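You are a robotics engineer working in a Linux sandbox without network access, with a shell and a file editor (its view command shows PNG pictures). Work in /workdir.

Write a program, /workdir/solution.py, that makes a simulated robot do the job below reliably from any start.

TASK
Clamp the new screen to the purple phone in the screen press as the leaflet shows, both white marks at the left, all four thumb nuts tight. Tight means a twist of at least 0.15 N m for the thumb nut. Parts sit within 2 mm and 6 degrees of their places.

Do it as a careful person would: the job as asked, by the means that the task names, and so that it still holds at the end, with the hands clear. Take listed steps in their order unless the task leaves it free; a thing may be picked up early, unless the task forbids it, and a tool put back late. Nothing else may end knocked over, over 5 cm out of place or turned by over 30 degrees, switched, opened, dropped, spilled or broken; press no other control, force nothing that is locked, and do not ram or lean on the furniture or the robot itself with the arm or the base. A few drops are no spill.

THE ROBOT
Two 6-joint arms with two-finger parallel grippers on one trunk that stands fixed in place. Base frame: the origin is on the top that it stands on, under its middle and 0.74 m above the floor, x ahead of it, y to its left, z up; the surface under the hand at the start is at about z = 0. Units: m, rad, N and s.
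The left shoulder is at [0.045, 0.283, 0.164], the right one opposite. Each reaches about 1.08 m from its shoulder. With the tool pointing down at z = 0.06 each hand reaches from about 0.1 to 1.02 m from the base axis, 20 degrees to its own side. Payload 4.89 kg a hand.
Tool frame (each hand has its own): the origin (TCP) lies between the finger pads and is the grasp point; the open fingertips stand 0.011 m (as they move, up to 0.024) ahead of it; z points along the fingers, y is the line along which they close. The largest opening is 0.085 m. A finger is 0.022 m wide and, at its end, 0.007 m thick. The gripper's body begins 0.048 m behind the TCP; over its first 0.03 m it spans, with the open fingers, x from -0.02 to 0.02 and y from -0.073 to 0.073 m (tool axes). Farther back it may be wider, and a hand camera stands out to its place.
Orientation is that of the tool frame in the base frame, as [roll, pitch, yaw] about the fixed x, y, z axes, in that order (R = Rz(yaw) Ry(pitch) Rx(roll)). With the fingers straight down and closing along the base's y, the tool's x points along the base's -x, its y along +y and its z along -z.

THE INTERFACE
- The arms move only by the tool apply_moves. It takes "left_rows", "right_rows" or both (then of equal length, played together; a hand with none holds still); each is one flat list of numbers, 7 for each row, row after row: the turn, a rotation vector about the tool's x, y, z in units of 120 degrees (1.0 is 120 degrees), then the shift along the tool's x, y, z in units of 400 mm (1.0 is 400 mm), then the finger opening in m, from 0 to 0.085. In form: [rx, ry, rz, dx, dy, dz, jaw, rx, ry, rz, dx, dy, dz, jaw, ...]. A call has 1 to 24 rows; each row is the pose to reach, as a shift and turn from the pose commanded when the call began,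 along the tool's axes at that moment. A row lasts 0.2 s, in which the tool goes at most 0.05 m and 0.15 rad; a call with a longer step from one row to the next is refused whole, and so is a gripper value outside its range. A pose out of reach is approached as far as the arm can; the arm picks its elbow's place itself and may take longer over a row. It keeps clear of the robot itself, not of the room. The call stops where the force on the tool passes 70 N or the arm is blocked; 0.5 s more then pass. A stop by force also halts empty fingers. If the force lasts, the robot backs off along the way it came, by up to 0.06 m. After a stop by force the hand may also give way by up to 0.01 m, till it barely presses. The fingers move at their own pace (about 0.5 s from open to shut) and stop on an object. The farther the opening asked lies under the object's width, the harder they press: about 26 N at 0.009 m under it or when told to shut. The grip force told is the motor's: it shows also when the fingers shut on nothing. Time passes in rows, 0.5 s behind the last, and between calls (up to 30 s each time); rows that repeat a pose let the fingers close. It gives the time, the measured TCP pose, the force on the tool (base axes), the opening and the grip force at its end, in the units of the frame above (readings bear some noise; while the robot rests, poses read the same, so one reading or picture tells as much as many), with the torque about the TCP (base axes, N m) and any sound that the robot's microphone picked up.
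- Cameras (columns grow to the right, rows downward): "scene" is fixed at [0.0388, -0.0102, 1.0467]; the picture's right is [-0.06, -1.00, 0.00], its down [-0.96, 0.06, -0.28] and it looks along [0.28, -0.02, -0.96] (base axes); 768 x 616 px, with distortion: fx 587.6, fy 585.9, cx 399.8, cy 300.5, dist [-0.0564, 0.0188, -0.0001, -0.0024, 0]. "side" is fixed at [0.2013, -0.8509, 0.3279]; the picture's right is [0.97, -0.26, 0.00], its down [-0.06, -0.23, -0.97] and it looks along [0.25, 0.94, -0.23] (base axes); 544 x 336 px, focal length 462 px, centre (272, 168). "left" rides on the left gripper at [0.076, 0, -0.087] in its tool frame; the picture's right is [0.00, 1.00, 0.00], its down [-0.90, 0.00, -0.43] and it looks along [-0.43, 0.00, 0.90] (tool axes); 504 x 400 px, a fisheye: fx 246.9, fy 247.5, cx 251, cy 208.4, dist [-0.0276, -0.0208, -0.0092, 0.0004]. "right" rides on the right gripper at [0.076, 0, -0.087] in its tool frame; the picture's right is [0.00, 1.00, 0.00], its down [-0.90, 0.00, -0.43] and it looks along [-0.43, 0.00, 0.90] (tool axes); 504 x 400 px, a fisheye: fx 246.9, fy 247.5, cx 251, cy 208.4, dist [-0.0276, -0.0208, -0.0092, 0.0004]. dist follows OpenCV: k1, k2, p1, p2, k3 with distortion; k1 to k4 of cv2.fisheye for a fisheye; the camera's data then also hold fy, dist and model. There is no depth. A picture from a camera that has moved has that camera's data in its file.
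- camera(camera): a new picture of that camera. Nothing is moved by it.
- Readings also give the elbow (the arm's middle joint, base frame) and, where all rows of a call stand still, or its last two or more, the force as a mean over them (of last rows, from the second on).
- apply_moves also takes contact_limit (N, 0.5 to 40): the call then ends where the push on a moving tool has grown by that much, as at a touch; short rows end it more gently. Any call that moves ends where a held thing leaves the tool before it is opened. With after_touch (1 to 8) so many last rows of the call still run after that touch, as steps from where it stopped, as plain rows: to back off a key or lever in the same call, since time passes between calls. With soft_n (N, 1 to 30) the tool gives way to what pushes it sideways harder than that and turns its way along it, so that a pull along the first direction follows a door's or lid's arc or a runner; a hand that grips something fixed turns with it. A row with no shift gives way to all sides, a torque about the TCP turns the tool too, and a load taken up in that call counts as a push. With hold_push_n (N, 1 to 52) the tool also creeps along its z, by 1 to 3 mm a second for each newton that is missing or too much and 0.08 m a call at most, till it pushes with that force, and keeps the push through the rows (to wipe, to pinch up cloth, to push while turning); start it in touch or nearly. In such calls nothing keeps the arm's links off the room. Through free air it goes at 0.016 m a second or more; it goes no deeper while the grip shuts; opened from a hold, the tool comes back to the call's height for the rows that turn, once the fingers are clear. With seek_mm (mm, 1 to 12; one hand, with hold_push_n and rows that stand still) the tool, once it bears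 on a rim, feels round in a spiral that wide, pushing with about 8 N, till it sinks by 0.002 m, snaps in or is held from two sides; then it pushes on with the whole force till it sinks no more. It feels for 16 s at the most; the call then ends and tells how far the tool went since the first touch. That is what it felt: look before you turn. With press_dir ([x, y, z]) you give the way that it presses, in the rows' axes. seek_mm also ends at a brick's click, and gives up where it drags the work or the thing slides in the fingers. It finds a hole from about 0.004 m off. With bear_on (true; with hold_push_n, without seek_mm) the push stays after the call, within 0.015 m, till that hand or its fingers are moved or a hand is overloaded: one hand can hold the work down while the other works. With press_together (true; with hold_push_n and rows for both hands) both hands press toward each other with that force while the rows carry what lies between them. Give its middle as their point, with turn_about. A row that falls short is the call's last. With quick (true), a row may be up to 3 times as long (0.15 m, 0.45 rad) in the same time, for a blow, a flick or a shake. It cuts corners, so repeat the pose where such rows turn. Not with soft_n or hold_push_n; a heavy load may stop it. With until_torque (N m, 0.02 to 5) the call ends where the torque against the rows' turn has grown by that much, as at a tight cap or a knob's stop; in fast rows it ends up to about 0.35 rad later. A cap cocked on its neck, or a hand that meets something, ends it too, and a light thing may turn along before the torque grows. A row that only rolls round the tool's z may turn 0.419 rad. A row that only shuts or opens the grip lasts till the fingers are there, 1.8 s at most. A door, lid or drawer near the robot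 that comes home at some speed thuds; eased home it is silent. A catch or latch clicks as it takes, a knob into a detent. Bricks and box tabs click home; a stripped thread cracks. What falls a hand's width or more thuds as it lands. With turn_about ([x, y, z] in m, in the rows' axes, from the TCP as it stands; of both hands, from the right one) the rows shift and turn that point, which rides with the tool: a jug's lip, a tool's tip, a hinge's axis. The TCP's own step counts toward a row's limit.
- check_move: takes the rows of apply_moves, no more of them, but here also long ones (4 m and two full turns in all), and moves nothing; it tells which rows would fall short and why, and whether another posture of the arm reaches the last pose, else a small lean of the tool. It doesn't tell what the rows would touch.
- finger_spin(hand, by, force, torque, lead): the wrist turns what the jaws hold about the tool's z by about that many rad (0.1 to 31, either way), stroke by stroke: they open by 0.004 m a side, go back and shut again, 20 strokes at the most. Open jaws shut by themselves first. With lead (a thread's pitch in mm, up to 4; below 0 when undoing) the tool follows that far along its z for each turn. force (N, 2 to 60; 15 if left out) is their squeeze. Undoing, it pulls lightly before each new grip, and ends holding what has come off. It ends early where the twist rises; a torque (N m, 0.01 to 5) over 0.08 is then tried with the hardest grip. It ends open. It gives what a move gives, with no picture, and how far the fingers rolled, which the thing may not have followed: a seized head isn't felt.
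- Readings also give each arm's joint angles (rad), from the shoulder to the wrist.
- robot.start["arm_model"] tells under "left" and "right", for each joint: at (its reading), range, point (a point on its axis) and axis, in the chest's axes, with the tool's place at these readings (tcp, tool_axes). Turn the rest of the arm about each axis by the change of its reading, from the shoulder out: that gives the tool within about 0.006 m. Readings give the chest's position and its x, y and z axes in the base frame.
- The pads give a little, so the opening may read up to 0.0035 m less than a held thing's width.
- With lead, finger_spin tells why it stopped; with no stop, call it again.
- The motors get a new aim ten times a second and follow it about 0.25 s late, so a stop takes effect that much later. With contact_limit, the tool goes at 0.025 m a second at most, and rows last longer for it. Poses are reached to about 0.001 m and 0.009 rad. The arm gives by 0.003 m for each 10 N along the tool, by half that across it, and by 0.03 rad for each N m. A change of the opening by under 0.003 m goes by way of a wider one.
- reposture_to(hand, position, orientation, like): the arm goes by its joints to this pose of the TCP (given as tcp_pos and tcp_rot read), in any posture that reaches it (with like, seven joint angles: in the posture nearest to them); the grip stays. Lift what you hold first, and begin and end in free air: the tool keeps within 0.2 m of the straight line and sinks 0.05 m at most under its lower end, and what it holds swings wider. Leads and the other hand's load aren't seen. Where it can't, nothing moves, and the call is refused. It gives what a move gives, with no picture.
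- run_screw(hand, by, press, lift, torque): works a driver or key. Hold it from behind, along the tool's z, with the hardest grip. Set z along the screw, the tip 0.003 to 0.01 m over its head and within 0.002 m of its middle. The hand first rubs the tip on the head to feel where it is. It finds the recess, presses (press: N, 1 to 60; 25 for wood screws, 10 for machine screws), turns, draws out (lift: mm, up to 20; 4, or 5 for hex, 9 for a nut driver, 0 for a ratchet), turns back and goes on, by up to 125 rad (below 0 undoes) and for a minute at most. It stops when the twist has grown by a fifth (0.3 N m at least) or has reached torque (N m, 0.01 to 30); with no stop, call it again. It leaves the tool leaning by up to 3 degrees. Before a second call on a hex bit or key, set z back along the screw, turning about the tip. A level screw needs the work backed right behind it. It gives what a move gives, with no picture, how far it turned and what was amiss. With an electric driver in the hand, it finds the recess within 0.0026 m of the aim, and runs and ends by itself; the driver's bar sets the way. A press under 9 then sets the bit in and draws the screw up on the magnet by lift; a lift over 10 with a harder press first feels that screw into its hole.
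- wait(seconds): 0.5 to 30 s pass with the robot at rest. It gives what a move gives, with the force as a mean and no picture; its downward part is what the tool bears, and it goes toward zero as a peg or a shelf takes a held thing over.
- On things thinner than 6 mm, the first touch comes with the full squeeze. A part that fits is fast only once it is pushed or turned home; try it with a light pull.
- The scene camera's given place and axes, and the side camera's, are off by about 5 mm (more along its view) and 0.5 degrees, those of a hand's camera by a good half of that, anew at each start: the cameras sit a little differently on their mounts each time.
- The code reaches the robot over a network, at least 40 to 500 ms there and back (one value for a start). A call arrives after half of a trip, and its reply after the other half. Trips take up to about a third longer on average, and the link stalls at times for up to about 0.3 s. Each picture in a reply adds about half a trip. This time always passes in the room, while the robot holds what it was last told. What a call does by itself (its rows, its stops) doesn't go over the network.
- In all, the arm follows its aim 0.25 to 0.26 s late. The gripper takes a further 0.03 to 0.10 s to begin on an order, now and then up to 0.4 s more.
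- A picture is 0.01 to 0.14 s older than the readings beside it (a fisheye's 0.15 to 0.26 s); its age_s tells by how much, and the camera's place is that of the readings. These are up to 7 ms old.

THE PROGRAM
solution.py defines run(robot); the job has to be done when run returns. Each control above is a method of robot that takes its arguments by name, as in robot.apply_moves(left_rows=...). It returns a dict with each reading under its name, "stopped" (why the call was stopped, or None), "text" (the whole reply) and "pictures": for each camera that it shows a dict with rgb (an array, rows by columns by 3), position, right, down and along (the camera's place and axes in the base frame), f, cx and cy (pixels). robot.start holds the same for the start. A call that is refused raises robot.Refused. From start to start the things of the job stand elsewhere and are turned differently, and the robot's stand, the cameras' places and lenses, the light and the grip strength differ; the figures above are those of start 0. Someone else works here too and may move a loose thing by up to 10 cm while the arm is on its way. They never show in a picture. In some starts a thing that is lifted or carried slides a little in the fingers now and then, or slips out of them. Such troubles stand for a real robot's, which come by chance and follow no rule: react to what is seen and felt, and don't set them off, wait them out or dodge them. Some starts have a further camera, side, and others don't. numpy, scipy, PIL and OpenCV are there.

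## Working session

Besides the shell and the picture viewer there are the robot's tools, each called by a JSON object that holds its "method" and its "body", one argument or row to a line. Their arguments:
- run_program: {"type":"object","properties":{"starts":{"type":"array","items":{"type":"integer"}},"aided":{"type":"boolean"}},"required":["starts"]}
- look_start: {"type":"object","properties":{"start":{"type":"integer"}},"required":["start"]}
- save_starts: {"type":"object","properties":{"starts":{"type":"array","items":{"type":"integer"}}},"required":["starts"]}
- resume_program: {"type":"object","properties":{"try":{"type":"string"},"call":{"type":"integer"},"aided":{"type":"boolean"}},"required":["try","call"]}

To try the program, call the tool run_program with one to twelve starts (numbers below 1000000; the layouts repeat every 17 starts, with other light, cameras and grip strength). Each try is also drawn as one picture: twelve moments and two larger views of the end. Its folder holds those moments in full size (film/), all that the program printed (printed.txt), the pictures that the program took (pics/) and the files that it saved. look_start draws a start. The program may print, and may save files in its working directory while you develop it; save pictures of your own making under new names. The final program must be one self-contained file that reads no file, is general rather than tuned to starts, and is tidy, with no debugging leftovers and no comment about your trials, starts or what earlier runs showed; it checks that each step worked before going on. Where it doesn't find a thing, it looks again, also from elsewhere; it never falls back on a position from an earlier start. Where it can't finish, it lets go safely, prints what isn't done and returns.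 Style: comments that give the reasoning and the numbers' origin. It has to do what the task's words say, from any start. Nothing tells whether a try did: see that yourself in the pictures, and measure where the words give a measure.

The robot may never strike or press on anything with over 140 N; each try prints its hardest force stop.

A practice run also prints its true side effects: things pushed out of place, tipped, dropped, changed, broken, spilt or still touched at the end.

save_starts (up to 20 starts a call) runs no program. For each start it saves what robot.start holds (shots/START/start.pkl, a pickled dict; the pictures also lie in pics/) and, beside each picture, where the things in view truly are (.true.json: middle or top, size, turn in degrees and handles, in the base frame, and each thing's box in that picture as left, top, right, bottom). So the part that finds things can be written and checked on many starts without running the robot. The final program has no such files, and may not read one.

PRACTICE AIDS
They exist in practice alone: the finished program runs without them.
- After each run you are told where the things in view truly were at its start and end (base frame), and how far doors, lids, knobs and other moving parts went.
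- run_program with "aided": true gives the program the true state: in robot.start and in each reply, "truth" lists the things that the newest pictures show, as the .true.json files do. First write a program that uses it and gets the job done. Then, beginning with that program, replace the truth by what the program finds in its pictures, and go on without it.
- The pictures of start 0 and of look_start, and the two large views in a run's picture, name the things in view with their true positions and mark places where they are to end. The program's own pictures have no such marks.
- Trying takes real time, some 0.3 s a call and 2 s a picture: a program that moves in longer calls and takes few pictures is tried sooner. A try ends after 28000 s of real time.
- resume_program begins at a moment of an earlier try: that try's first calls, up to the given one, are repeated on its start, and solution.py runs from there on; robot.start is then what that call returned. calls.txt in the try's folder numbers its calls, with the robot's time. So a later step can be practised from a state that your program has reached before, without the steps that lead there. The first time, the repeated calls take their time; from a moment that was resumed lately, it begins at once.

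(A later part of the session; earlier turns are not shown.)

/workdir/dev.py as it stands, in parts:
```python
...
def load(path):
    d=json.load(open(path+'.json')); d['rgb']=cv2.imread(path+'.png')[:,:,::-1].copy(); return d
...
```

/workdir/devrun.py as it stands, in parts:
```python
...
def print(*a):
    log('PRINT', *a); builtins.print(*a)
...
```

```bash
cd /workdir && cat devlog.py devrun.py rp.py cl.sh sm.sh pm2.py; ls runs
```

```text
# ---- development only ----
import pickle, time
np.set_printoptions(precision=4, suppress=True, linewidth=220)
LOG = open('log.txt', 'w')
def log(*a):
    LOG.write(" ".join(map(str, a)) + "\n"); LOG.flush()
class Spy:
    """Logs every call; keeps the pictures with their readings."""
    def __init__(s, robot):
        s._r = robot; s.start = robot.start; s.Refused = robot.Refused; s.last = robot.start; s.n = 0; s.pics = []; s.truth = robot.start.get('truth')
    def __getattr__(s, name):
        f = getattr(s._r, name)
        def call(**k):
            s.n += 1
            try:
                o = f(**k)
            except s.Refused as e:
                log(f'#{s.n} {name} REFUSED {e}'); raise
            opts = {a: b for a, b in k.items() if not a.endswith('_rows')}
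            if name == 'camera':
                s.pics.append((s.n, k['camera'], {a: b for a, b in s.last.items() if a not in ('pictures', 'truth')}, o['pictures'][k['camera']], o.get('truth')))
                s.truth = o.get('truth')
                log(f'#{s.n} camera {k["camera"]} pic {len(s.pics) - 1}')
                return o
            if 'left_tcp_pos' not in o:
                log(f'#{s.n} {name} {o["text"][:200]}'); return o
            s.last = o
            h = k.get('hand') or ('left' if 'left_rows' in k else 'right' if 'right_rows' in k else s.__dict__.get('h', 'left')); s.h = h
            rows = k.get(h + '_rows', [])
            extra = {a: b for a, b in o.items() if not a.startswith(('left_', 'right_', 'chest')) and a not in ('t', 'text', 'pictures', 'truth', 'stopped')}
            log(f'#{s.n} t={o["t"]:.1f} {name[:5]} {h[0]} n={len(rows) // 7} {opts or ""} p={np.round(np.array(o[h + "_tcp_pos"]) * 1000, 1).tolist()} r={o[h + "_tcp_rot"]} F={o[h + "_wrist_force"]} T={o[h + "_wrist_torque"]} gap={o[h + "_finger_gap"]} {o[h + "_finger_force"]} {o["stopped"] or ""} {extra or ""}')
            if name in ('finger_spin',): log('   TEXT', ' | '.join(l for l in o['text'].split('\n') if not l.startswith(('left_', 'right_', 'chest', 't:'))))
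            return o
        return call
    def save(s):
        pickle.dump(s.pics, open('pics.pkl', 'wb'))


import builtins, traceback
NAMES = {'screen press': 'press', 'screenless phone': 'phone', 'new screen': 'screen', 'silicone pad': 'pad', 'pressure plate': 'plate', 'clamp bar': 'bar', 'rubber buffer': 'buffer', 'thumb nut': 'nut'}
SPY = None
def print(*a):
    log('PRINT', *a); builtins.print(*a)
def fmt(p): return f'{np.round(p.p * 1000, 1).tolist()} {np.degrees(p.yaw):.1f} tilt {np.degrees(np.arccos(min(1, p.R[2, 2]))):.1f}'
def true(kind, p):
    c = [t for t in (SPY.truth or []) if NAMES.get(t['name']) == kind]
    if not c: return ''
    t = min(c, key=lambda t: np.hypot(*(t['centre'][:2] - p.p[:2])))
    return f"| true {np.round((np.r_[t['centre'][:2], t['foot_top_z'][0]] - p.p) * 1000, 1).tolist()} yaw {t['yaw']} tilt {t['tilt']}"
_measure = measure
def measure(view, kind, guess, spread=LYING, hidden=None, reaches=(8, 5, 3, 2, 2)):
    r = _measure(view, kind, guess, spread, hidden, reaches); d = guess.inverse() @ r[0]
    log(f'  measure {kind} {spread[0]} d={np.round(d.p * 1000, 1).tolist()} {np.round(turn_of(d.R) * 1000).tolist()} share {r[1]:.2f} at {fmt(r[0])}', true('screen' if kind == 'screen mark' else kind.split()[-1], r[0]))
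    return r
_label = label_contrast
def label_contrast(view, press):
    r = _label(view, press); log(f'  label {r:.3f}'); return r
def traced(cls, name, show=lambda s, a, r: '', before=False):
    f = getattr(cls, name)
    def g(s, *a, **k):
        if before: log(f'== {name}', show(s, a, None))
        t = time.process_time(); r = f(s, *a, **k)
        if not before: log(f'  {name} ({time.process_time() - t:.1f}s)', show(s, a, r))
        return r
    setattr(cls, name, g)
traced(Job, 'fit', lambda s, a, r: a[0], True); traced(Job, 'recover', before=True); traced(Job, 'set_down', before=True); traced(Job, 'turn_press', lambda s, a, r: a[1], True); traced(Job, 'tighten', lambda s, a, r: f'{a[0].p[:2]} {a[1]}', True)
traced(Job, 'lower', lambda s, a, r: f'{r * 1000:.1f} miss {np.round(a[1].into((a[0].tool @ a[0].load.pose).p) * 1000, 1).tolist()}')
traced(Job, 'feel', lambda s, a, r: f'{r * 1000:.1f} miss {np.round(a[1].into((a[0].tool @ a[0].load.pose).p) * 1000, 1).tolist()}')
traced(Job, 'spin', lambda s, a, r: f'{a[1:]} -> {r[0]:.2f} {r[1]}')
traced(Lookout, 'verify', lambda s, a, r: f'{a[1].kind} {r and np.round((r[0].p - a[1].pose.p) * 1000, 1).tolist()} share {r and r[1]:.2f}')
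traced(Bench, 'notice', lambda s, a, r: ' '.join(f'{p.kind}{np.round(p.pose.p[:2] * 1000).astype(int).tolist()}{p.score:.2f}' for p in s.loose if len(a) < 2 or a[1] is None or np.hypot(*(p.pose.p - a[1])[:2]) < 0.15))
traced(Chooser, 'picking', lambda s, a, r: f'{a[0].kind} {r[0]:.2f} {r[1] and r[1].side} lean {r[2] and np.arccos(min(1, -r[2].R[2, 2])):.2f} direct {r[3]}' if r[1] else 'none')
_cal = calibrate
def calibrate(arm, views, press, kind):
    r = _cal(arm, views, press, kind); d = CAMERA_MOUNT.inverse() @ arm.mount
    log(f'  CALIB {arm.side} {len(views)} share {r[1]:.2f} {fmt(r[0])} mount {np.round(d.p * 1000, 1)} {np.round(turn_of(d.R) * 1000, 1)}', true('press', r[0])); MOUNTS[arm.side] = (arm.mount.p, arm.mount.R); return r
MOUNTS = {}
if FAST:
    Job.run_down = lambda s, arm: s.let_go(arm)
    Job.tighten_all = lambda s: None
_run = run
def run(robot):
    global SPY
    SPY = Spy(robot); t0 = time.time()
    try:
        _run(SPY)
    except Exception:
        log(traceback.format_exc()); raise
    finally:
        log('END real', time.time() - t0, 'cpu', time.process_time())
        try:
            robot.wait(seconds=0.5); T = robot.camera(camera='scene').get('truth') or []
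            log('FINAL', [(NAMES[t['name']], t['centre'], t['yaw'], t['tilt']) for t in T if t['name'] in NAMES])
        except Exception as e: log('FINAL?', e)
        SPY.save(); pickle.dump(MOUNTS, open('mounts.pkl', 'wb'))
# replay helpers: views of a run's pictures with its calibrated mounts
import pickle, sys, time, json, glob
exec(''.join(open(f).read() for f in sorted(glob.glob('/workdir/src/*.py'))))
np.set_printoptions(precision=2,suppress=True,linewidth=200)
NAMES={'screen press':'press','screenless phone':'phone','new screen':'screen','silicone pad':'pad','pressure plate':'plate','clamp bar':'bar','rubber buffer':'buffer','thumb nut':'nut'}
class R: pass
class Run:
    def __init__(s,name):
        d=glob.glob(f'/workdir/runs/{name}*')[0]; s.P=pickle.load(open(d+'/pics.pkl','rb')); s.M=pickle.load(open(d+'/mounts.pkl','rb'))
    def view(s,i):
        n,name,o,c,t=s.P[i]; r=R(); r.start=dict(o,pictures={}); s.arms=[Arm(r,h) for h in ('left','right')]
        for a in s.arms:
            if a.side in s.M: a.mount=Pose(*s.M[a.side])
        return Cameras(r,s.arms).view(name,c)
    def true(s,i,kind,near=None):
        c=[t for t in s.P[i][4] if NAMES.get(t['name'])==kind]
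        if near is not None: c.sort(key=lambda t:np.hypot(*(t['centre'][:2]-np.array(near[:2]))))
        t=c[0]; return Pose.flat(*t['centre'][:2],0 if kind=='press' else t['centre'][2]-SIZE[kind][2]/2,np.radians(t['yaw']+90*(kind=='bar')))
def draw(v,kind,pose,sc=4,half=None):
    im=v.rgb[:,:,::-1].copy(); im=255*(im/255)**0.7; im[v.hidden>0]=im[v.hidden>0]*0.8+[40,0,0]; im=cv2.resize(np.uint8(np.clip(im,0,255)),None,fx=sc,fy=sc,interpolation=cv2.INTER_CUBIC)
    local=v.pose.inverse()@pose; rows=edges_of(kind,local.inverse().p); sp,ac,off,sh=edge_offsets(v,local,rows,None,2)
    for s,o,h in zip(sp,off,sh):
        if h: cv2.circle(im,tuple(np.int32((s+0.5)*sc)),1,(0,255,0) if abs(o)<1 else (0,0,255),-1)
    if half:
        c=np.int32((sp.min(0)+sp.max(0))/2*sc); im=cv2.copyMakeBorder(im,half[1],half[1],half[0],half[0],0); im=im[c[1]:c[1]+2*half[1],c[0]:c[0]+2*half[0]]
    return im
def sheet(ims,cols):
    while len(ims)%cols: ims.append(ims[0]*0)
    cv2.imwrite('/workdir/tmp/a.png',np.vstack([np.hstack(ims[k:k+cols]) for k in range(0,len(ims),cols)]))
#!/bin/bash
sed -e "s/{'contact_limit': \([0-9]*\)}/cl\1/; s/{'seconds': 0.5}//; s/apply //; s/{\"[a-z]* joints allow[^}]*}//; s/stopped in row \([0-9]*\).*as was asked;.*/STOP\1/; s/n=0 //; s/, / /g; s/  */ /g" runs/$1/log.txt
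#!/bin/bash
# one-line-per-part summary of a run
./cl.sh $1 | grep "^== fit\|^== set\|^== turn\|lower (\|feel (\|PRINT\|verify (\|spin (\|^END\|Error\|REFUSED" | sed -e 's/ ([0-9.]*s)//; s/ miss \[\([^ ]*\) \([^ ]*\) [^]]*\]/(\1,\2)/; s/ share / s/; s/== fit /\n/; s/verify [a-z]* /v/; s/spin (\([0-9.]*\) \([0-9.]*\)) -> /@\2:/; s/ True/T/; s/ False/F/; s/PRINT Trouble:/!!/; s/lower /L/; s/feel /F/; s/END real \([0-9]*\).*/\nEND \1/' | tr -d '\r' | awk 'BEGIN{ORS=""} /^$/{print "\n"; next} {print $0}'; echo
# usage: pm2.py cols scale run:idx ...
import sys, pickle, cv2, numpy as np
cols=int(sys.argv[1]); sc=float(sys.argv[2]); ims=[]; C={}
for a in sys.argv[3:]:
    r,i=a.split(':'); C[r]=C.get(r) or pickle.load(open(f'runs/{r}/pics.pkl','rb')); P=C[r]
    im=np.ascontiguousarray(P[int(i)][3]['rgb'][:,:,::-1])
    if im.shape[0]!=400: im=cv2.resize(im,(504,400),interpolation=cv2.INTER_AREA)
    im=cv2.resize(im,None,fx=sc,fy=sc,interpolation=cv2.INTER_CUBIC); cv2.putText(im,a,(3,14),0,0.5,(0,255,255),1); ims.append(im)
while len(ims)%cols: ims.append(ims[0]*0)
cv2.imwrite('tmp/a.png',np.vstack([np.hstack(ims[k:k+cols]) for k in range(0,len(ims),cols)]))
002_start6
003_start0
004_start0
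005_start0
008_start16
009_start0
010_start23
010_start6
010_start8
011_start6
012_start0
013_start0
014_start0
015_start0
015_start6
016_start0
017_start0
018_start1
018_start14
018_start2
018_start3
018_start4
018_start7
```

```bash
cd /workdir && export OMP_NUM_THREADS=1 && for r in 018_start1 018_start14; do echo $r; ./cl.sh $r | grep -n "camera\|PRINT\|== " | sed -n 1,60p | cut -c1-110 | tr '\n' ';' ; echo; done; python3 pm2.py 3 1 018_start1:14 018_start1:15 018_start1:16 018_start14:4 018_start14:5 018_start14:6
```

```text
018_start1
6:#3 camera left pic 0;9:#6 camera left pic 1;13:#10 camera left pic 2;21:== fit phone;25:#13 camera left pic 3;37:#21 camera left pic 4;45:#27 camera left pic 5;51:#30 camera left pic 6;66:#41 camera left pic 7;70:== fit screen;74:#44 camera left pic 8;85:#51 camera left pic 9;93:#57 camera left pic 10;99:#60 camera left pic 11;114:#71 camera left pic 12;118:== fit pad;123:#75 camera left pic 13;134:#82 camera left pic 14;140:PRINT Trouble: the pad slipped out of the fingers;141:== recover ;143:#87 camera left pic 15;145:== fit pad;147:#89 camera scene pic 16;151:#92 camera left pic 17;155:#95 camera left pic 18;159:#98 camera left pic 19;163:#101 camera left pic 20;167:#104 camera left pic 21;171:#107 camera left pic 22;175:#110 camera right pic 23;180:#114 camera right pic 24;185:#118 camera right pic 25;189:#121 camera right pic 26;194:#125 camera left pic 27;198:#128 camera left pic 28;202:#131 camera left pic 29;204:PRINT Trouble: a pad can't be found;205:== recover ;206:== fit pad;208:#133 camera scene pic 30;212:#136 camera right pic 31;216:#139 camera right pic 32;220:#142 camera left pic 33;224:#145 camera right pic 34;228:#148 camera right pic 35;232:#151 camera left pic 36;236:#154 camera right pic 37;241:#158 camera right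 pic 38;249:#165 camera right pic 39;253:#168 camera right pic 40;257:#171 camera left pic 41;261:#174 camera left pic 42;265:#177 camera left pic 43;267:PRINT Trouble: a pad can't be found;268:== recover ;269:== fit pad;271:#179 camera scene pic 44;275:#182 camera right pic 45;279:#185 camera right pic 46;283:#188 camera left pic 47;
018_start14
6:#3 camera left pic 0;9:#6 camera left pic 1;13:#10 camera left pic 2;21:== fit phone;25:#13 camera left pic 3;37:#21 camera left pic 4;43:PRINT Trouble: the phone slipped out of the fingers;44:== recover ;46:#26 camera left pic 5;48:== fit phone;50:#28 camera scene pic 6;54:#31 camera left pic 7;58:#34 camera left pic 8;62:#37 camera left pic 9;66:#40 camera left pic 10;70:#43 camera left pic 11;74:#46 camera right pic 12;78:#49 camera right pic 13;82:#52 camera left pic 14;86:#55 camera right pic 15;90:#58 camera left pic 16;94:#61 camera right pic 17;98:#64 camera left pic 18;102:#67 camera left pic 19;104:PRINT Trouble: a phone can't be found;105:== recover ;106:== fit phone;108:#69 camera scene pic 20;112:#72 camera right pic 21;116:#75 camera right pic 22;120:#78 camera left pic 23;124:#81 camera right pic 24;128:#84 camera left pic 25;132:#87 camera right pic 26;136:#90 camera right pic 27;140:#93 camera left pic 28;144:#96 camera right pic 29;148:#99 camera left pic 30;152:#102 camera right pic 31;156:#105 camera left pic 32;160:#108 camera left pic 33;162:PRINT Trouble: a phone can't be found;163:== recover ;164:== fit phone;166:#110 camera scene pic 34;170:#113 camera right pic 35;174:#116 camera right pic 36;178:#119 camera left pic 37;182:#122 camera right pic 38;186:#125 camera left pic 39;190:#128 camera right pic 40;194:#131 camera right pic 41;198:#134 camera left pic 42;202:#137 camera right pic 43;206:#140 camera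 left pic 44;210:#143 camera right pic 45;214:#146 camera left pic 46;218:#149 camera left pic 47;220:PRINT Trouble: a phone can't be found;221:== recover ;
```

View /workdir/tmp/a.png

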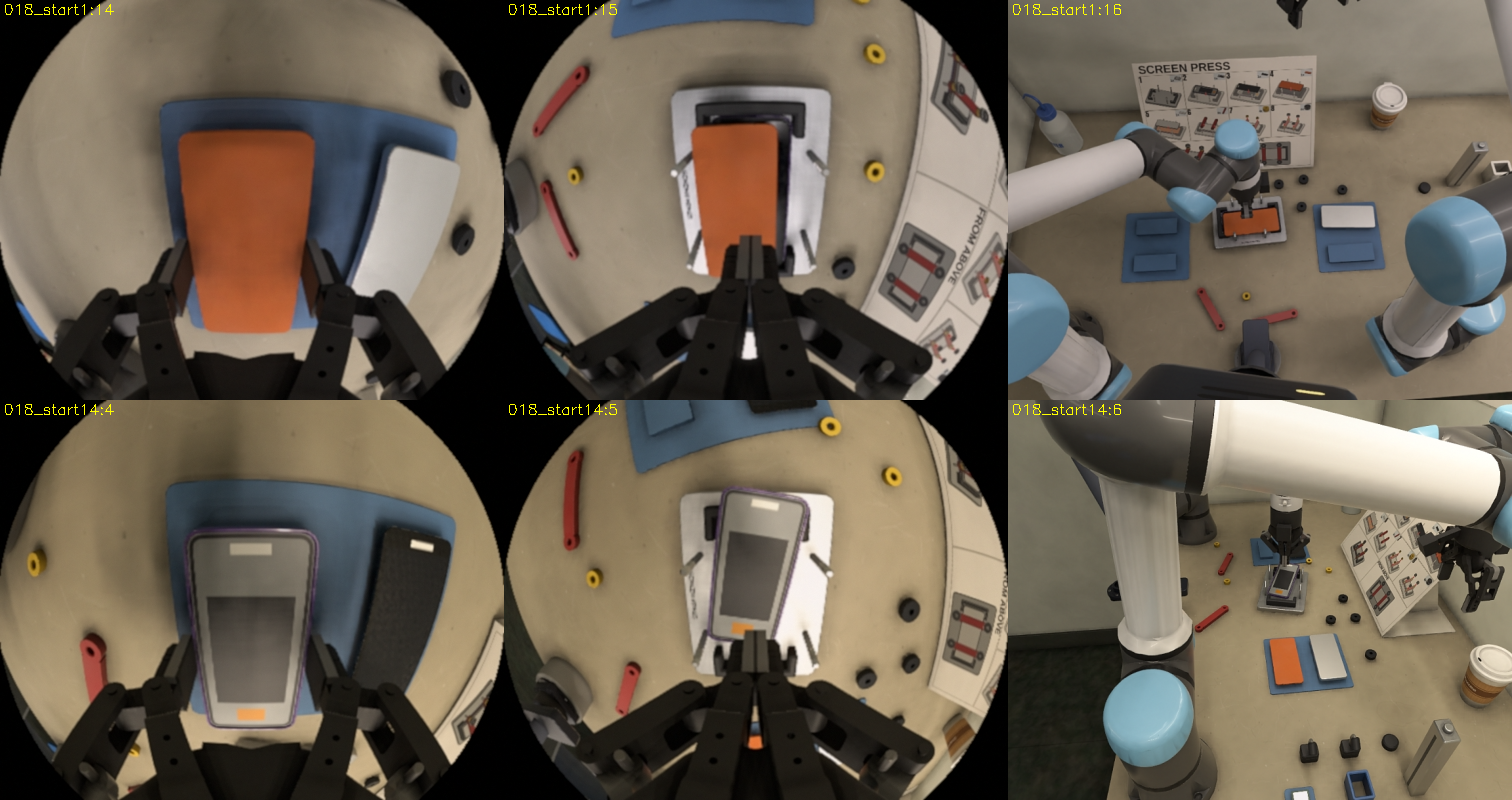

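```bash
cd /workdir && export OMP_NUM_THREADS=1 && for r in $(ls runs); do [ -f runs/$r/log.txt ] && grep -q "slipped" runs/$r/log.txt && { echo $r; ./cl.sh $r | grep -B3 -A3 "slipped" | cut -c1-230; }; done | head -70; python3 - <<'E'
import pickle
P=pickle.load(open('runs/018_start14/pics.pkl','rb'))
print([t for t in P[5][4] if 'phone' in t['name']])
E
```

```text
015_start6
#173 t=338.1 r n=3 p=[381.5 -185.7 44.2] r=[-3.138 0.005 -1.562] F=[-1.2 0.3 -1.9] T=[0.01 0.01 -0.01] gap=0.0596 23.8 
#174 t=339.9 r n=4 p=[380.3 -184.7 114.7] r=[-3.138 0.005 -1.562] F=[-0.8 -0.4 0.3] T=[0.01 0.0 -0.06] gap=0.0552 3.7 
#175 t=341.1 r n=9 p=[380.3 -184.7 114.7] r=[-3.138 0.005 -1.562] F=[-0.1 1.0 0.8] T=[0.0 0.01 0.01] gap=0.0 19.2 stopped in row 1 (right hand): the held thing left the tool; the commanded pose is now the measured one 
PRINT Trouble: the plate slipped out of the fingers
== recover 
#176 t=342.6 wait r p=[380.3 -184.7 114.7] r=[-3.138 0.005 -1.562] F=[0.0 0.0 0.8] T=[0.0 0.0 0.0] gap=0.0 19.5 
#177 camera right pic 29
--
 measure nut 0.008 d=[-1.9 0.3 -0.6] [-7.0 46.0 0.0] share 0.89 at [510.1 -69.1 -0.6] -179.9 tilt 2.8 | true [-2.1 0.1 0.6] yaw -136.0 tilt 1
#489 t=1061.8 r n=4 p=[508.7 -68.8 39.3] r=[3.142 0.003 -3.14] F=[0.1 0.4 -0.4] T=[-0.05 0.0 0.0] gap=0.0243 23.3 
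#490 t=1063.7 r n=4 p=[507.7 -69.1 114.3] r=[3.142 0.005 -3.14] F=[0.0 -0.3 0.2] T=[0.01 0.0 0.01] gap=0.0 19.1 
PRINT Trouble: the nut slipped out of the fingers
== recover 
#491 t=1065.2 wait r p=[507.7 -69.1 114.0] r=[3.142 0.003 -3.14] F=[-0.1 -0.1 -0.1] T=[-0.01 -0.01 0.0] gap=0.0 19.1 
#492 camera right pic 72
018_start1
#83 t=150.0 l n=4 p=[238.1 -233.8 42.9] r=[3.14 -0.007 1.574] F=[0.6 -0.3 -0.8] T=[-0.04 0.0 -0.01] gap=0.0592 29.0 
#84 t=151.4 l n=4 p=[236.8 -234.8 114.2] r=[3.14 -0.007 1.574] F=[0.3 0.2 -0.8] T=[-0.03 -0.01 -0.01] gap=0.0592 28.7 
#85 t=154.1 l n=8 p=[333.7 9.4 113.9] r=[-3.136 0.016 1.621] F=[0.0 0.0 1.4] T=[0.0 0.01 0.01] gap=0.0 23.1 stopped in row 8 (left hand): the held thing left the tool; the commanded pose is now the measured one 
PRINT Trouble: the pad slipped out of the fingers
== recover 
#86 t=155.2 wait l p=[333.7 9.2 114.0] r=[-3.136 0.016 1.621] F=[0.6 -0.4 0.5] T=[0.01 0.05 0.02] gap=0.0 23.9 
#87 camera left pic 15
018_start14
#22 t=73.6 l n=3 p=[289.4 278.9 45.3] r=[-3.141 0.007 1.585] F=[0.2 -0.1 -0.7] T=[-0.02 0.03 0.04] gap=0.0601 19.8 
#23 t=75.2 l n=4 p=[290.1 277.3 113.3] r=[-3.141 0.007 1.585] F=[-0.9 0.0 -1.4] T=[0.02 -0.01 -0.03] gap=0.0601 19.3 
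#24 t=77.7 l n=7 p=[319.8 73.0 115.7] r=[3.141 -0.012 1.327] F=[0.5 -0.4 0.4] T=[-0.01 0.0 0.02] gap=0.0002 15.8 stopped in row 7 (left hand): the held thing left the tool; the commanded pose is now the measured one 
PRINT Trouble: the phone slipped out of the fingers
== recover 
#25 t=79.0 wait l p=[319.7 73.1 115.6] r=[3.141 -0.01 1.327] F=[-0.7 -0.1 0.5] T=[-0.03 -0.01 0.0] gap=0.0002 16.4 
#26 camera left pic 5
018_start3
#90 t=180.6 r n=4 p=[287.4 -184.5 114.8] r=[-3.14 -0.007 -1.572] F=[-0.9 0.7 -0.3] T=[0.01 -0.02 -0.01] gap=0.0594 40.6 
#91 t=183.8 l n=12 p=[559.0 458.7 262.1] r=[-3.136 0.005 2.461] F=[0.0 -0.3 -0.1] T=[0.03 0.01 -0.01] gap=0.071 0.0 
#92 t=185.5 r n=8 p=[352.1 -56.1 114.7] r=[3.141 -0.009 -1.571] F=[-0.3 0.1 0.5] T=[0.0 0.04 0.0] gap=0.0001 29.3 stopped in row 6 (right hand): the held thing left the tool; the commanded pose is now the measured one 
PRINT Trouble: the pad slipped out of the fingers
== recover 
#93 t=186.6 wait r p=[351.9 -56.2 115.8] r=[-3.14 -0.011 -1.573] F=[0.6 -0.5 0.0] T=[-0.03 -0.02 0.0] gap=0.0001 29.2 
#94 camera right pic 18
018_start7
#172 t=356.2 l n=3 p=[331.5 113.2 45.4] r=[-3.142 0.0 1.572] F=[1.0 0.4 -1.2] T=[-0.02 0.01 0.0] gap=0.059 22.0 
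#173 t=357.9 l n=4 p=[332.6 113.3 116.5] r=[-3.142 0.0 1.572] F=[0.4 1.0 -1.9] T=[0.02 0.01 0.01] gap=0.059 22.1 
#174 t=360.2 l n=9 p=[349.6 286.5 113.6] r=[3.14 0.012 1.736] F=[-0.3 -0.4 1.1] T=[0.04 0.0 0.0] gap=0.0 15.8 stopped in row 7 (left hand): the held thing left the tool; the commanded pose is now the measured one 
PRINT Trouble: the plate slipped out of the fingers
== recover 
#175 t=361.7 wait l p=[349.6 286.5 113.6] r=[3.14 0.012 1.736] F=[0.7 -0.4 0.4] T=[0.01 -0.03 -0.04] gap=0.0 15.8 
#176 camera left pic 28
--
#359 t=721.8 l n=3 p=[332.0 733.9 38.9] r=[-3.138 0.0 3.142] F=[-0.5 0.2 -0.5] T=[0.0 0.02 0.01] gap=0.0171 22.2 
#360 t=723.6 l n=4 p=[331.5 733.9 114.0] r=[-3.141 0.002 3.142] F=[0.6 -0.3 0.1] T=[-0.04 0.02 0.01] gap=0.0171 21.9 
#361 t=726.0 l n=13 p=[371.8 531.0 114.8] r=[3.137 -0.004 2.81] F=[-0.7 0.5 0.5] T=[0.0 0.02 0.01] gap=0.0 18.1 stopped in row 8 (left hand): the held thing left the tool; the commanded pose is now the measured one 
PRINT Trouble: the buffer slipped out of the fingers
== recover 
#362 t=727.4 wait l p=[371.9 531.6 114.8] r=[3.134 -0.003 2.81] F=[-0.4 -0.7 0.5] T=[-0.01 0.0 0.02] gap=0.0 17.5 
#363 camera left pic 60
[{'name': 'screenless phone', 'centre': [0.322, 0.093, 0.029], 'size': [0.132, 0.06, 0.008], 'yaw': -114.0, 'tilt': 9, 'foot_top_z': [0.013, 0.044]}]
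```

```bash
cd /workdir && export OMP_NUM_THREADS=1 && cat nuts.py; for r in 018_start7 018_start2; do python3 nuts.py $r; done; grep -h "TEXT" runs/018_start7/log.txt | tail -12 | cut -c1-330; ./sm.sh 018_start1 | head -5; ./cl.sh 018_start1 | sed -n 96,118p | cut -c1-220
```

```text
import sys,re
L=open(f'runs/{sys.argv[1]}/log.txt').read().split('\n'); last={}; key=None; rows=[]
for l in L:
    if l.startswith('== tighten'): key=l[11:]; cur={'key':key}; rows.append(cur)
    elif key and 'measure nut' in l: cur['yaw']=float(re.search(r'yaw (\S+)',l)[1]); cur['z']=re.search(r'true \[(.*?)\]',l)[1]
    elif key and 'measure filled' in l: cur['press']=re.search(r'at (\[.*?\] \S+)',l)[1]
    elif key and ' finge ' in l: cur['spin']=re.sub(r".*(r=\[.*?\]).*gap=\S+ \S+ (.*) \{(.*)\}",r'\1 \2 \3',l).replace("the twist at the wrist rose to the torque asked for","TW").replace("it turns too hard or the strokes slip at about","SLIP").replace("'fingers rolled': ","").replace("'strokes': ","s")
for i,r in enumerate(rows):
    nxt=rows[i+4]['yaw'] if i+4<len(rows) else None
    print(r['key'][:22].replace('0.0',''), r.get('press'), r.get('spin'), 'nut turned', None if nxt is None else round(((r['yaw']-nxt)%360)/57.3,2))
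[-36 -46] 7 [308.5, 381.7, 0.0] -73.4 r=[-3.133, 0.002, -3.04] TW 12.514, s6 nut turned 6.14
[36 46] 7 [307.8, 382.3, 0.0] -72.8 r=[-3.14, 0.0, 1.988] TW 11.99, s6 nut turned 5.86
[-36  46] 7 [308.0, 381.6, 0.0] -72.9 r=[-3.142, -0.011, -2.815] TW 11.327, s6 nut turned 4.9
[ 36 -46] 7 [307.9, 382.2, 0.0] -73.1 r=[3.14, -0.021, -3.061] TW 12.497, s9 nut turned 6.16
[-36 -46] 0.14 [307.1, 381.4, 0.0] -73.8 r=[3.14, -0.007, -1.126] TW 0.035, s2 nut turned 0.16
[36 46] 0.14 [306.3, 381.6, 0.0] -73.4 r=[-3.142, 0.004, 2.99] TW 0.297, s2 nut turned 0.52
[-36  46] 0.14 [307.0, 381.3, 0.0] -73.3 r=[-3.14, -0.002, 1.677] TW 1.449, s3 nut turned 1.75
[ 36 -46] 0.14 [306.4, 381.8, 0.0] -73.5 r=[-3.141, 0.007, -2.154] TW 0.035, s2 nut turned 0.12
[-36 -46] 0.22 [306.2, 381.1, 0.0] -74.1 r=[-3.138, 0.009, -0.794] TW 0.646, s2 nut turned 0.66
[36 46] 0.22 [305.9, 381.5, 0.0] -73.9 r=[3.139, -0.005, -1.693] TW 0.471, s2 nut turned 0.45
[-36  46] 0.22 [305.9, 381.4, 0.0] -73.9 r=[3.141, 0.0, -1.231] TW 0.82, s2 nut turned 0.77
[ 36 -46] 0.22 [305.6, 381.9, 0.0] -73.9 r=[3.14, 0.003, -0.818] TW 0.908, s2 nut turned 0.72
[-36 -46] 0.22 [306.5, 381.3, 0.0] -74.2 r=[3.14, 0.004, -0.743] TW 0.716, s2 nut turned 0.51
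[36 46] 0.22 [306.1, 381.5, 0.0] -74.1 r=[3.135, 0.0, -0.41] TW 0.471, s2 nut turned 0.3
[-36  46] 0.22 [306.7, 381.5, 0.0] -74.1 r=[-3.14, -0.002, -0.253] TW 0.035, s2 nut turned 0.09
[ 36 -46] 0.22 [305.9, 381.7, 0.0] -74.1 r=[-3.14, 0.0, -0.661] TW 0.89, s2 nut turned 0.4
[-36 -46] 0.22 [306.2, 381.1, 0.0] -74.6 r=[3.136, -0.003, -1.452] TW 0.384, s2 nut turned 0.16
[36 46] 0.22 [305.7, 381.4, 0.0] -74.5 r=[3.141, 0.005, -0.775] TW 7.103, s6 nut turned 0.35
[-36  46] 0.22 [305.9, 381.2, 0.0] -74.4 r=[3.141, -0.007, -0.836] TW 0.035, s2 nut turned 0.09
[ 36 -46] 0.22 [305.4, 381.3, 0.0] -73.9 r=[3.14, 0.0, -0.763] TW 0.192, s2 nut turned 0.1
[-36 -46] 0.22 [305.2, 380.7, 0.0] -74.3 r=[-3.14, -0.005, -0.497] TW 8.412, s10 nut turned None
[36 46] 0.22 [305.2, 380.7, 0.0] -74.3 r=[3.14, 0.0, -1.358] TW 0.384, s2 nut turned None
[-36  46] 0.22 [304.8, 380.3, 0.0] -74.4 r=[-3.14, 0.007, -2.616] TW 5.306, s4 nut turned None
[ 36 -46] 0.22 [304.8, 381.0, 0.0] -74.1 r=[-3.141, 0.01, -2.429] TW 0.035, s2 nut turned None
[-36 -46] 7 [362.6, -37.0, 0.0] -72.5 r=[-3.14, -0.007, -2.38] TW 15.638, s8 nut turned 3.37
[36 46] 7 [361.8, -37.1, 0.0] -71.5 r=[3.134, -0.004, 2.768] TW 11.554, s6 nut turned 5.24
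[-36  46] 7 [362.0, -37.9, 0.0] -71.5 r=[3.135, 0.012, -2.915] TW 10.175, s6 nut turned 3.82
[ 36 -46] 7 [361.5, -36.9, 0.0] -71.5 r=[3.138, -0.005, -2.866] TW 0.663, s2 nut turned 0.96
[-36 -46] 0.14 [360.8, -37.7, 0.0] -71.4 r=[-3.14, -0.007, -2.908] TW 0.035, s2 nut turned 0.02
[36 46] 0.14 [360.0, -37.7, 0.0] -71.6 r=[3.134, 0.0, -2.185] TW 2.112, s4 nut turned 2.16
[-36  46] 0.14 [360.3, -38.3, 0.0] -71.5 r=[-3.138, 0.0, 2.365] TW 2.339, s3 nut turned 2.97
[ 36 -46] 0.14 [360.8, -37.9, 0.0] -71.8 r=[3.14, -0.004, 2.461] TW 0.646, s2 nut turned 0.89
[-36 -46] 0.22 [360.3, -38.2, 0.0] -72.1 r=[-3.138, 0.002, 1.771] TW 0.628, s2 nut turned 0.56
[36 46] 0.22 [359.5, -38.1, 0.0] -71.6 r=[-3.138, 0.003, -2.639] TW 0.576, s3 nut turned 0.98
[-36  46] 0.22 [359.8, -38.7, 0.0] -71.7 r=[3.136, -0.002, -0.41] TW 3.735, s5 nut turned 0.63
[ 36 -46] 0.22 [359.9, -38.4, 0.0] -71.8 r=[-3.137, 0.002, -0.324] TW 0.82, s2 nut turned 0.7
[-36 -46] 0.22 [359.9, -39.6, 0.0] -71.8 r=[3.141, 0.0, -0.387] TW 0.035, s2 nut turned None
[36 46] 0.22 [359.4, -39.0, 0.0] -72.0 r=[3.14, -0.002, -0.771] TW 0.192, s2 nut turned None
[-36  46] 0.22 [359.0, -39.2, 0.0] -71.8 r=[-3.138, 0.0, -0.904] TW 0.367, s2 nut turned None
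[ 36 -46] 0.22 [359.5, -38.9, 0.0] -71.7 r=[3.141, 0.003, -1.002] TW 0.035, s2 nut turned None
   TEXT fingers rolled: 0.716 | strokes: 2 | stopped: the twist at the wrist rose to the torque asked for
   TEXT fingers rolled: 0.471 | strokes: 2 | stopped: the twist at the wrist rose to the torque asked for
   TEXT fingers rolled: 0.035 | strokes: 2 | stopped: the twist at the wrist rose to the torque asked for
   TEXT fingers rolled: 0.89 | strokes: 2 | stopped: the twist at the wrist rose to the torque asked for
   TEXT fingers rolled: 0.384 | strokes: 2 | stopped: the twist at the wrist rose to the torque asked for
   TEXT fingers rolled: 7.103 | strokes: 6 | stopped: the twist at the wrist rose to the torque asked for
   TEXT fingers rolled: 0.035 | strokes: 2 | stopped: the twist at the wrist rose to the torque asked for
   TEXT fingers rolled: 0.192 | strokes: 2 | stopped: the twist at the wrist rose to the torque asked for
   TEXT fingers rolled: 8.412 | strokes: 10 | stopped: the twist at the wrist rose to the torque asked for
   TEXT fingers rolled: 0.384 | strokes: 2 | stopped: the twist at the wrist rose to the torque asked for
   TEXT fingers rolled: 5.306 | strokes: 4 | stopped: the twist at the wrist rose to the torque asked for
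   TEXT fingers rolled: 0.035 | strokes: 2 | stopped: the twist at the wrist rose to the torque asked for

phone L-0.3(-0.5,0.2) v[0.0 0.0 0.0] s1.00
screen L1.4(-0.3,0.1) v[2.8 0.1 0.0] s1.00
pad!! the pad slipped out of the fingers
pad!! a pad can't be found
 measure filled press 0.0015 d=[0.4 -0.1 -0.0] [-0.0 -0.0 -4.0] share 0.99 at [332.4 7.9 -0.0] -87.1 tilt 0.0 | true [0.6 0.1 0.0] yaw -87.0 tilt 0
#58 t=117.2 l n=4 cl6 p=[332.8 8.8 60.4] r=[3.136 0.007 1.625] F=[0.4 0.4 -1.1] T=[-0.02 0.08 0.02] gap=0.0559 28.5 
#59 t=118.4 wait l p=[332.4 8.8 60.5] r=[3.136 0.007 1.625] F=[-0.4 -0.4 -0.1] T=[0.03 -0.01 -0.01] gap=0.0559 28.6 
#60 camera left pic 11
 measure screen 0.002 d=[-0.0 0.0 -0.0] [-0.0 1.0 1.0] share 0.81 at [332.6 7.7 40.8] -86.9 tilt 0.5 | true [0.4 0.3 -0.8] yaw -87.0 tilt 1
 measure screen 0.008 d=[-0.0 0.0 -0.0] [-1.0 2.0 3.0] share 0.82 at [332.7 7.7 40.8] -86.8 tilt 0.4 | true [0.3 0.3 -0.8] yaw -87.0 tilt 1
 measure filled press 0.0015 d=[0.1 0.2 0.0] [-0.0 0.0 4.0] share 0.96 at [332.6 7.9 -0.0] -86.8 tilt 0.0 | true [0.4 0.1 0.0] yaw -87.0 tilt 0
#61 t=119.5 l n=1 cl6 p=[332.9 8.8 54.9] r=[-3.138 -0.004 1.625] F=[-0.6 -0.4 -0.6] T=[0.0 0.02 0.0] gap=0.0559 28.7 
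#62 t=123.3 l n=16 {'soft_n': 1.5 'contact_limit': 4} p=[332.8 8.6 42.4] r=[-3.14 -0.002 1.625] F=[0.1 0.3 0.7] T=[0.0 -0.02 -0.02] gap=0.0559 28.3 STOP16
 lower (0.0s) 1.4 miss [-0.3 0.1 1.4]
#63 t=124.1 l n=1 cl6 p=[333.1 8.6 43.2] r=[-3.138 -0.004 1.625] F=[0.1 0.3 -0.4] T=[0.01 0.0 0.02] gap=0.0559 28.5 
#64 t=124.9 l n=1 p=[332.0 7.7 43.0] r=[-3.138 -0.004 1.625] F=[-0.6 0.9 -0.3] T=[-0.02 0.0 0.02] gap=0.0559 28.6 
#65 t=125.7 l n=1 p=[333.0 8.6 42.8] r=[-3.138 -0.002 1.625] F=[-0.7 0.5 -0.6] T=[0.02 -0.04 -0.03] gap=0.0559 28.8 
#66 t=126.5 l n=1 p=[332.8 8.7 43.9] r=[-3.138 -0.004 1.625] F=[0.2 -0.8 0.0] T=[0.0 0.0 0.01] gap=0.0559 28.0 
#67 t=127.8 l n=2 p=[332.8 8.7 43.8] r=[-3.138 -0.004 1.625] F=[-0.3 0.2 -1.1] T=[0.01 0.0 -0.02] gap=0.0709 0.1 
#68 t=129.2 l n=4 p=[332.5 8.5 55.6] r=[-3.138 -0.004 1.625] F=[0.0 0.2 -0.3] T=[0.0 0.02 0.0] gap=0.0709 0.1 
#69 t=130.4 l n=3 p=[332.0 10.2 114.9] r=[3.141 0.0 1.625] F=[-0.1 -0.6 -0.1] T=[0.0 0.02 0.0] gap=0.0709 0.1 
#70 t=131.5 wait l p=[332.1 10.1 114.7] r=[3.141 0.0 1.625] F=[-0.6 0.7 0.4] T=[-0.03 0.02 0.01] gap=0.0709 0.0 
#71 camera left pic 12
 measure filled press 0.0015 d=[-0.2 0.3 -0.0] [0.0 0.0 -0.0] share 0.89 at [332.9 8.1 -0.0] -86.8 tilt 0.0 | true [0.1 -0.1 0.0] yaw -87.0 tilt 0
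 measure screen mark 0.002 d=[2.8 0.1 0.0] [0.0 0.0 -0.0] share 1.00 at [333.3 5.5 21.0] -86.8 tilt 0.0 | true [-0.3 0.5 -0.0] yaw -87.0 tilt 1
 verify (0.2s) screen [2.8 0.1 0.0] share 1.00
== fit pad
```

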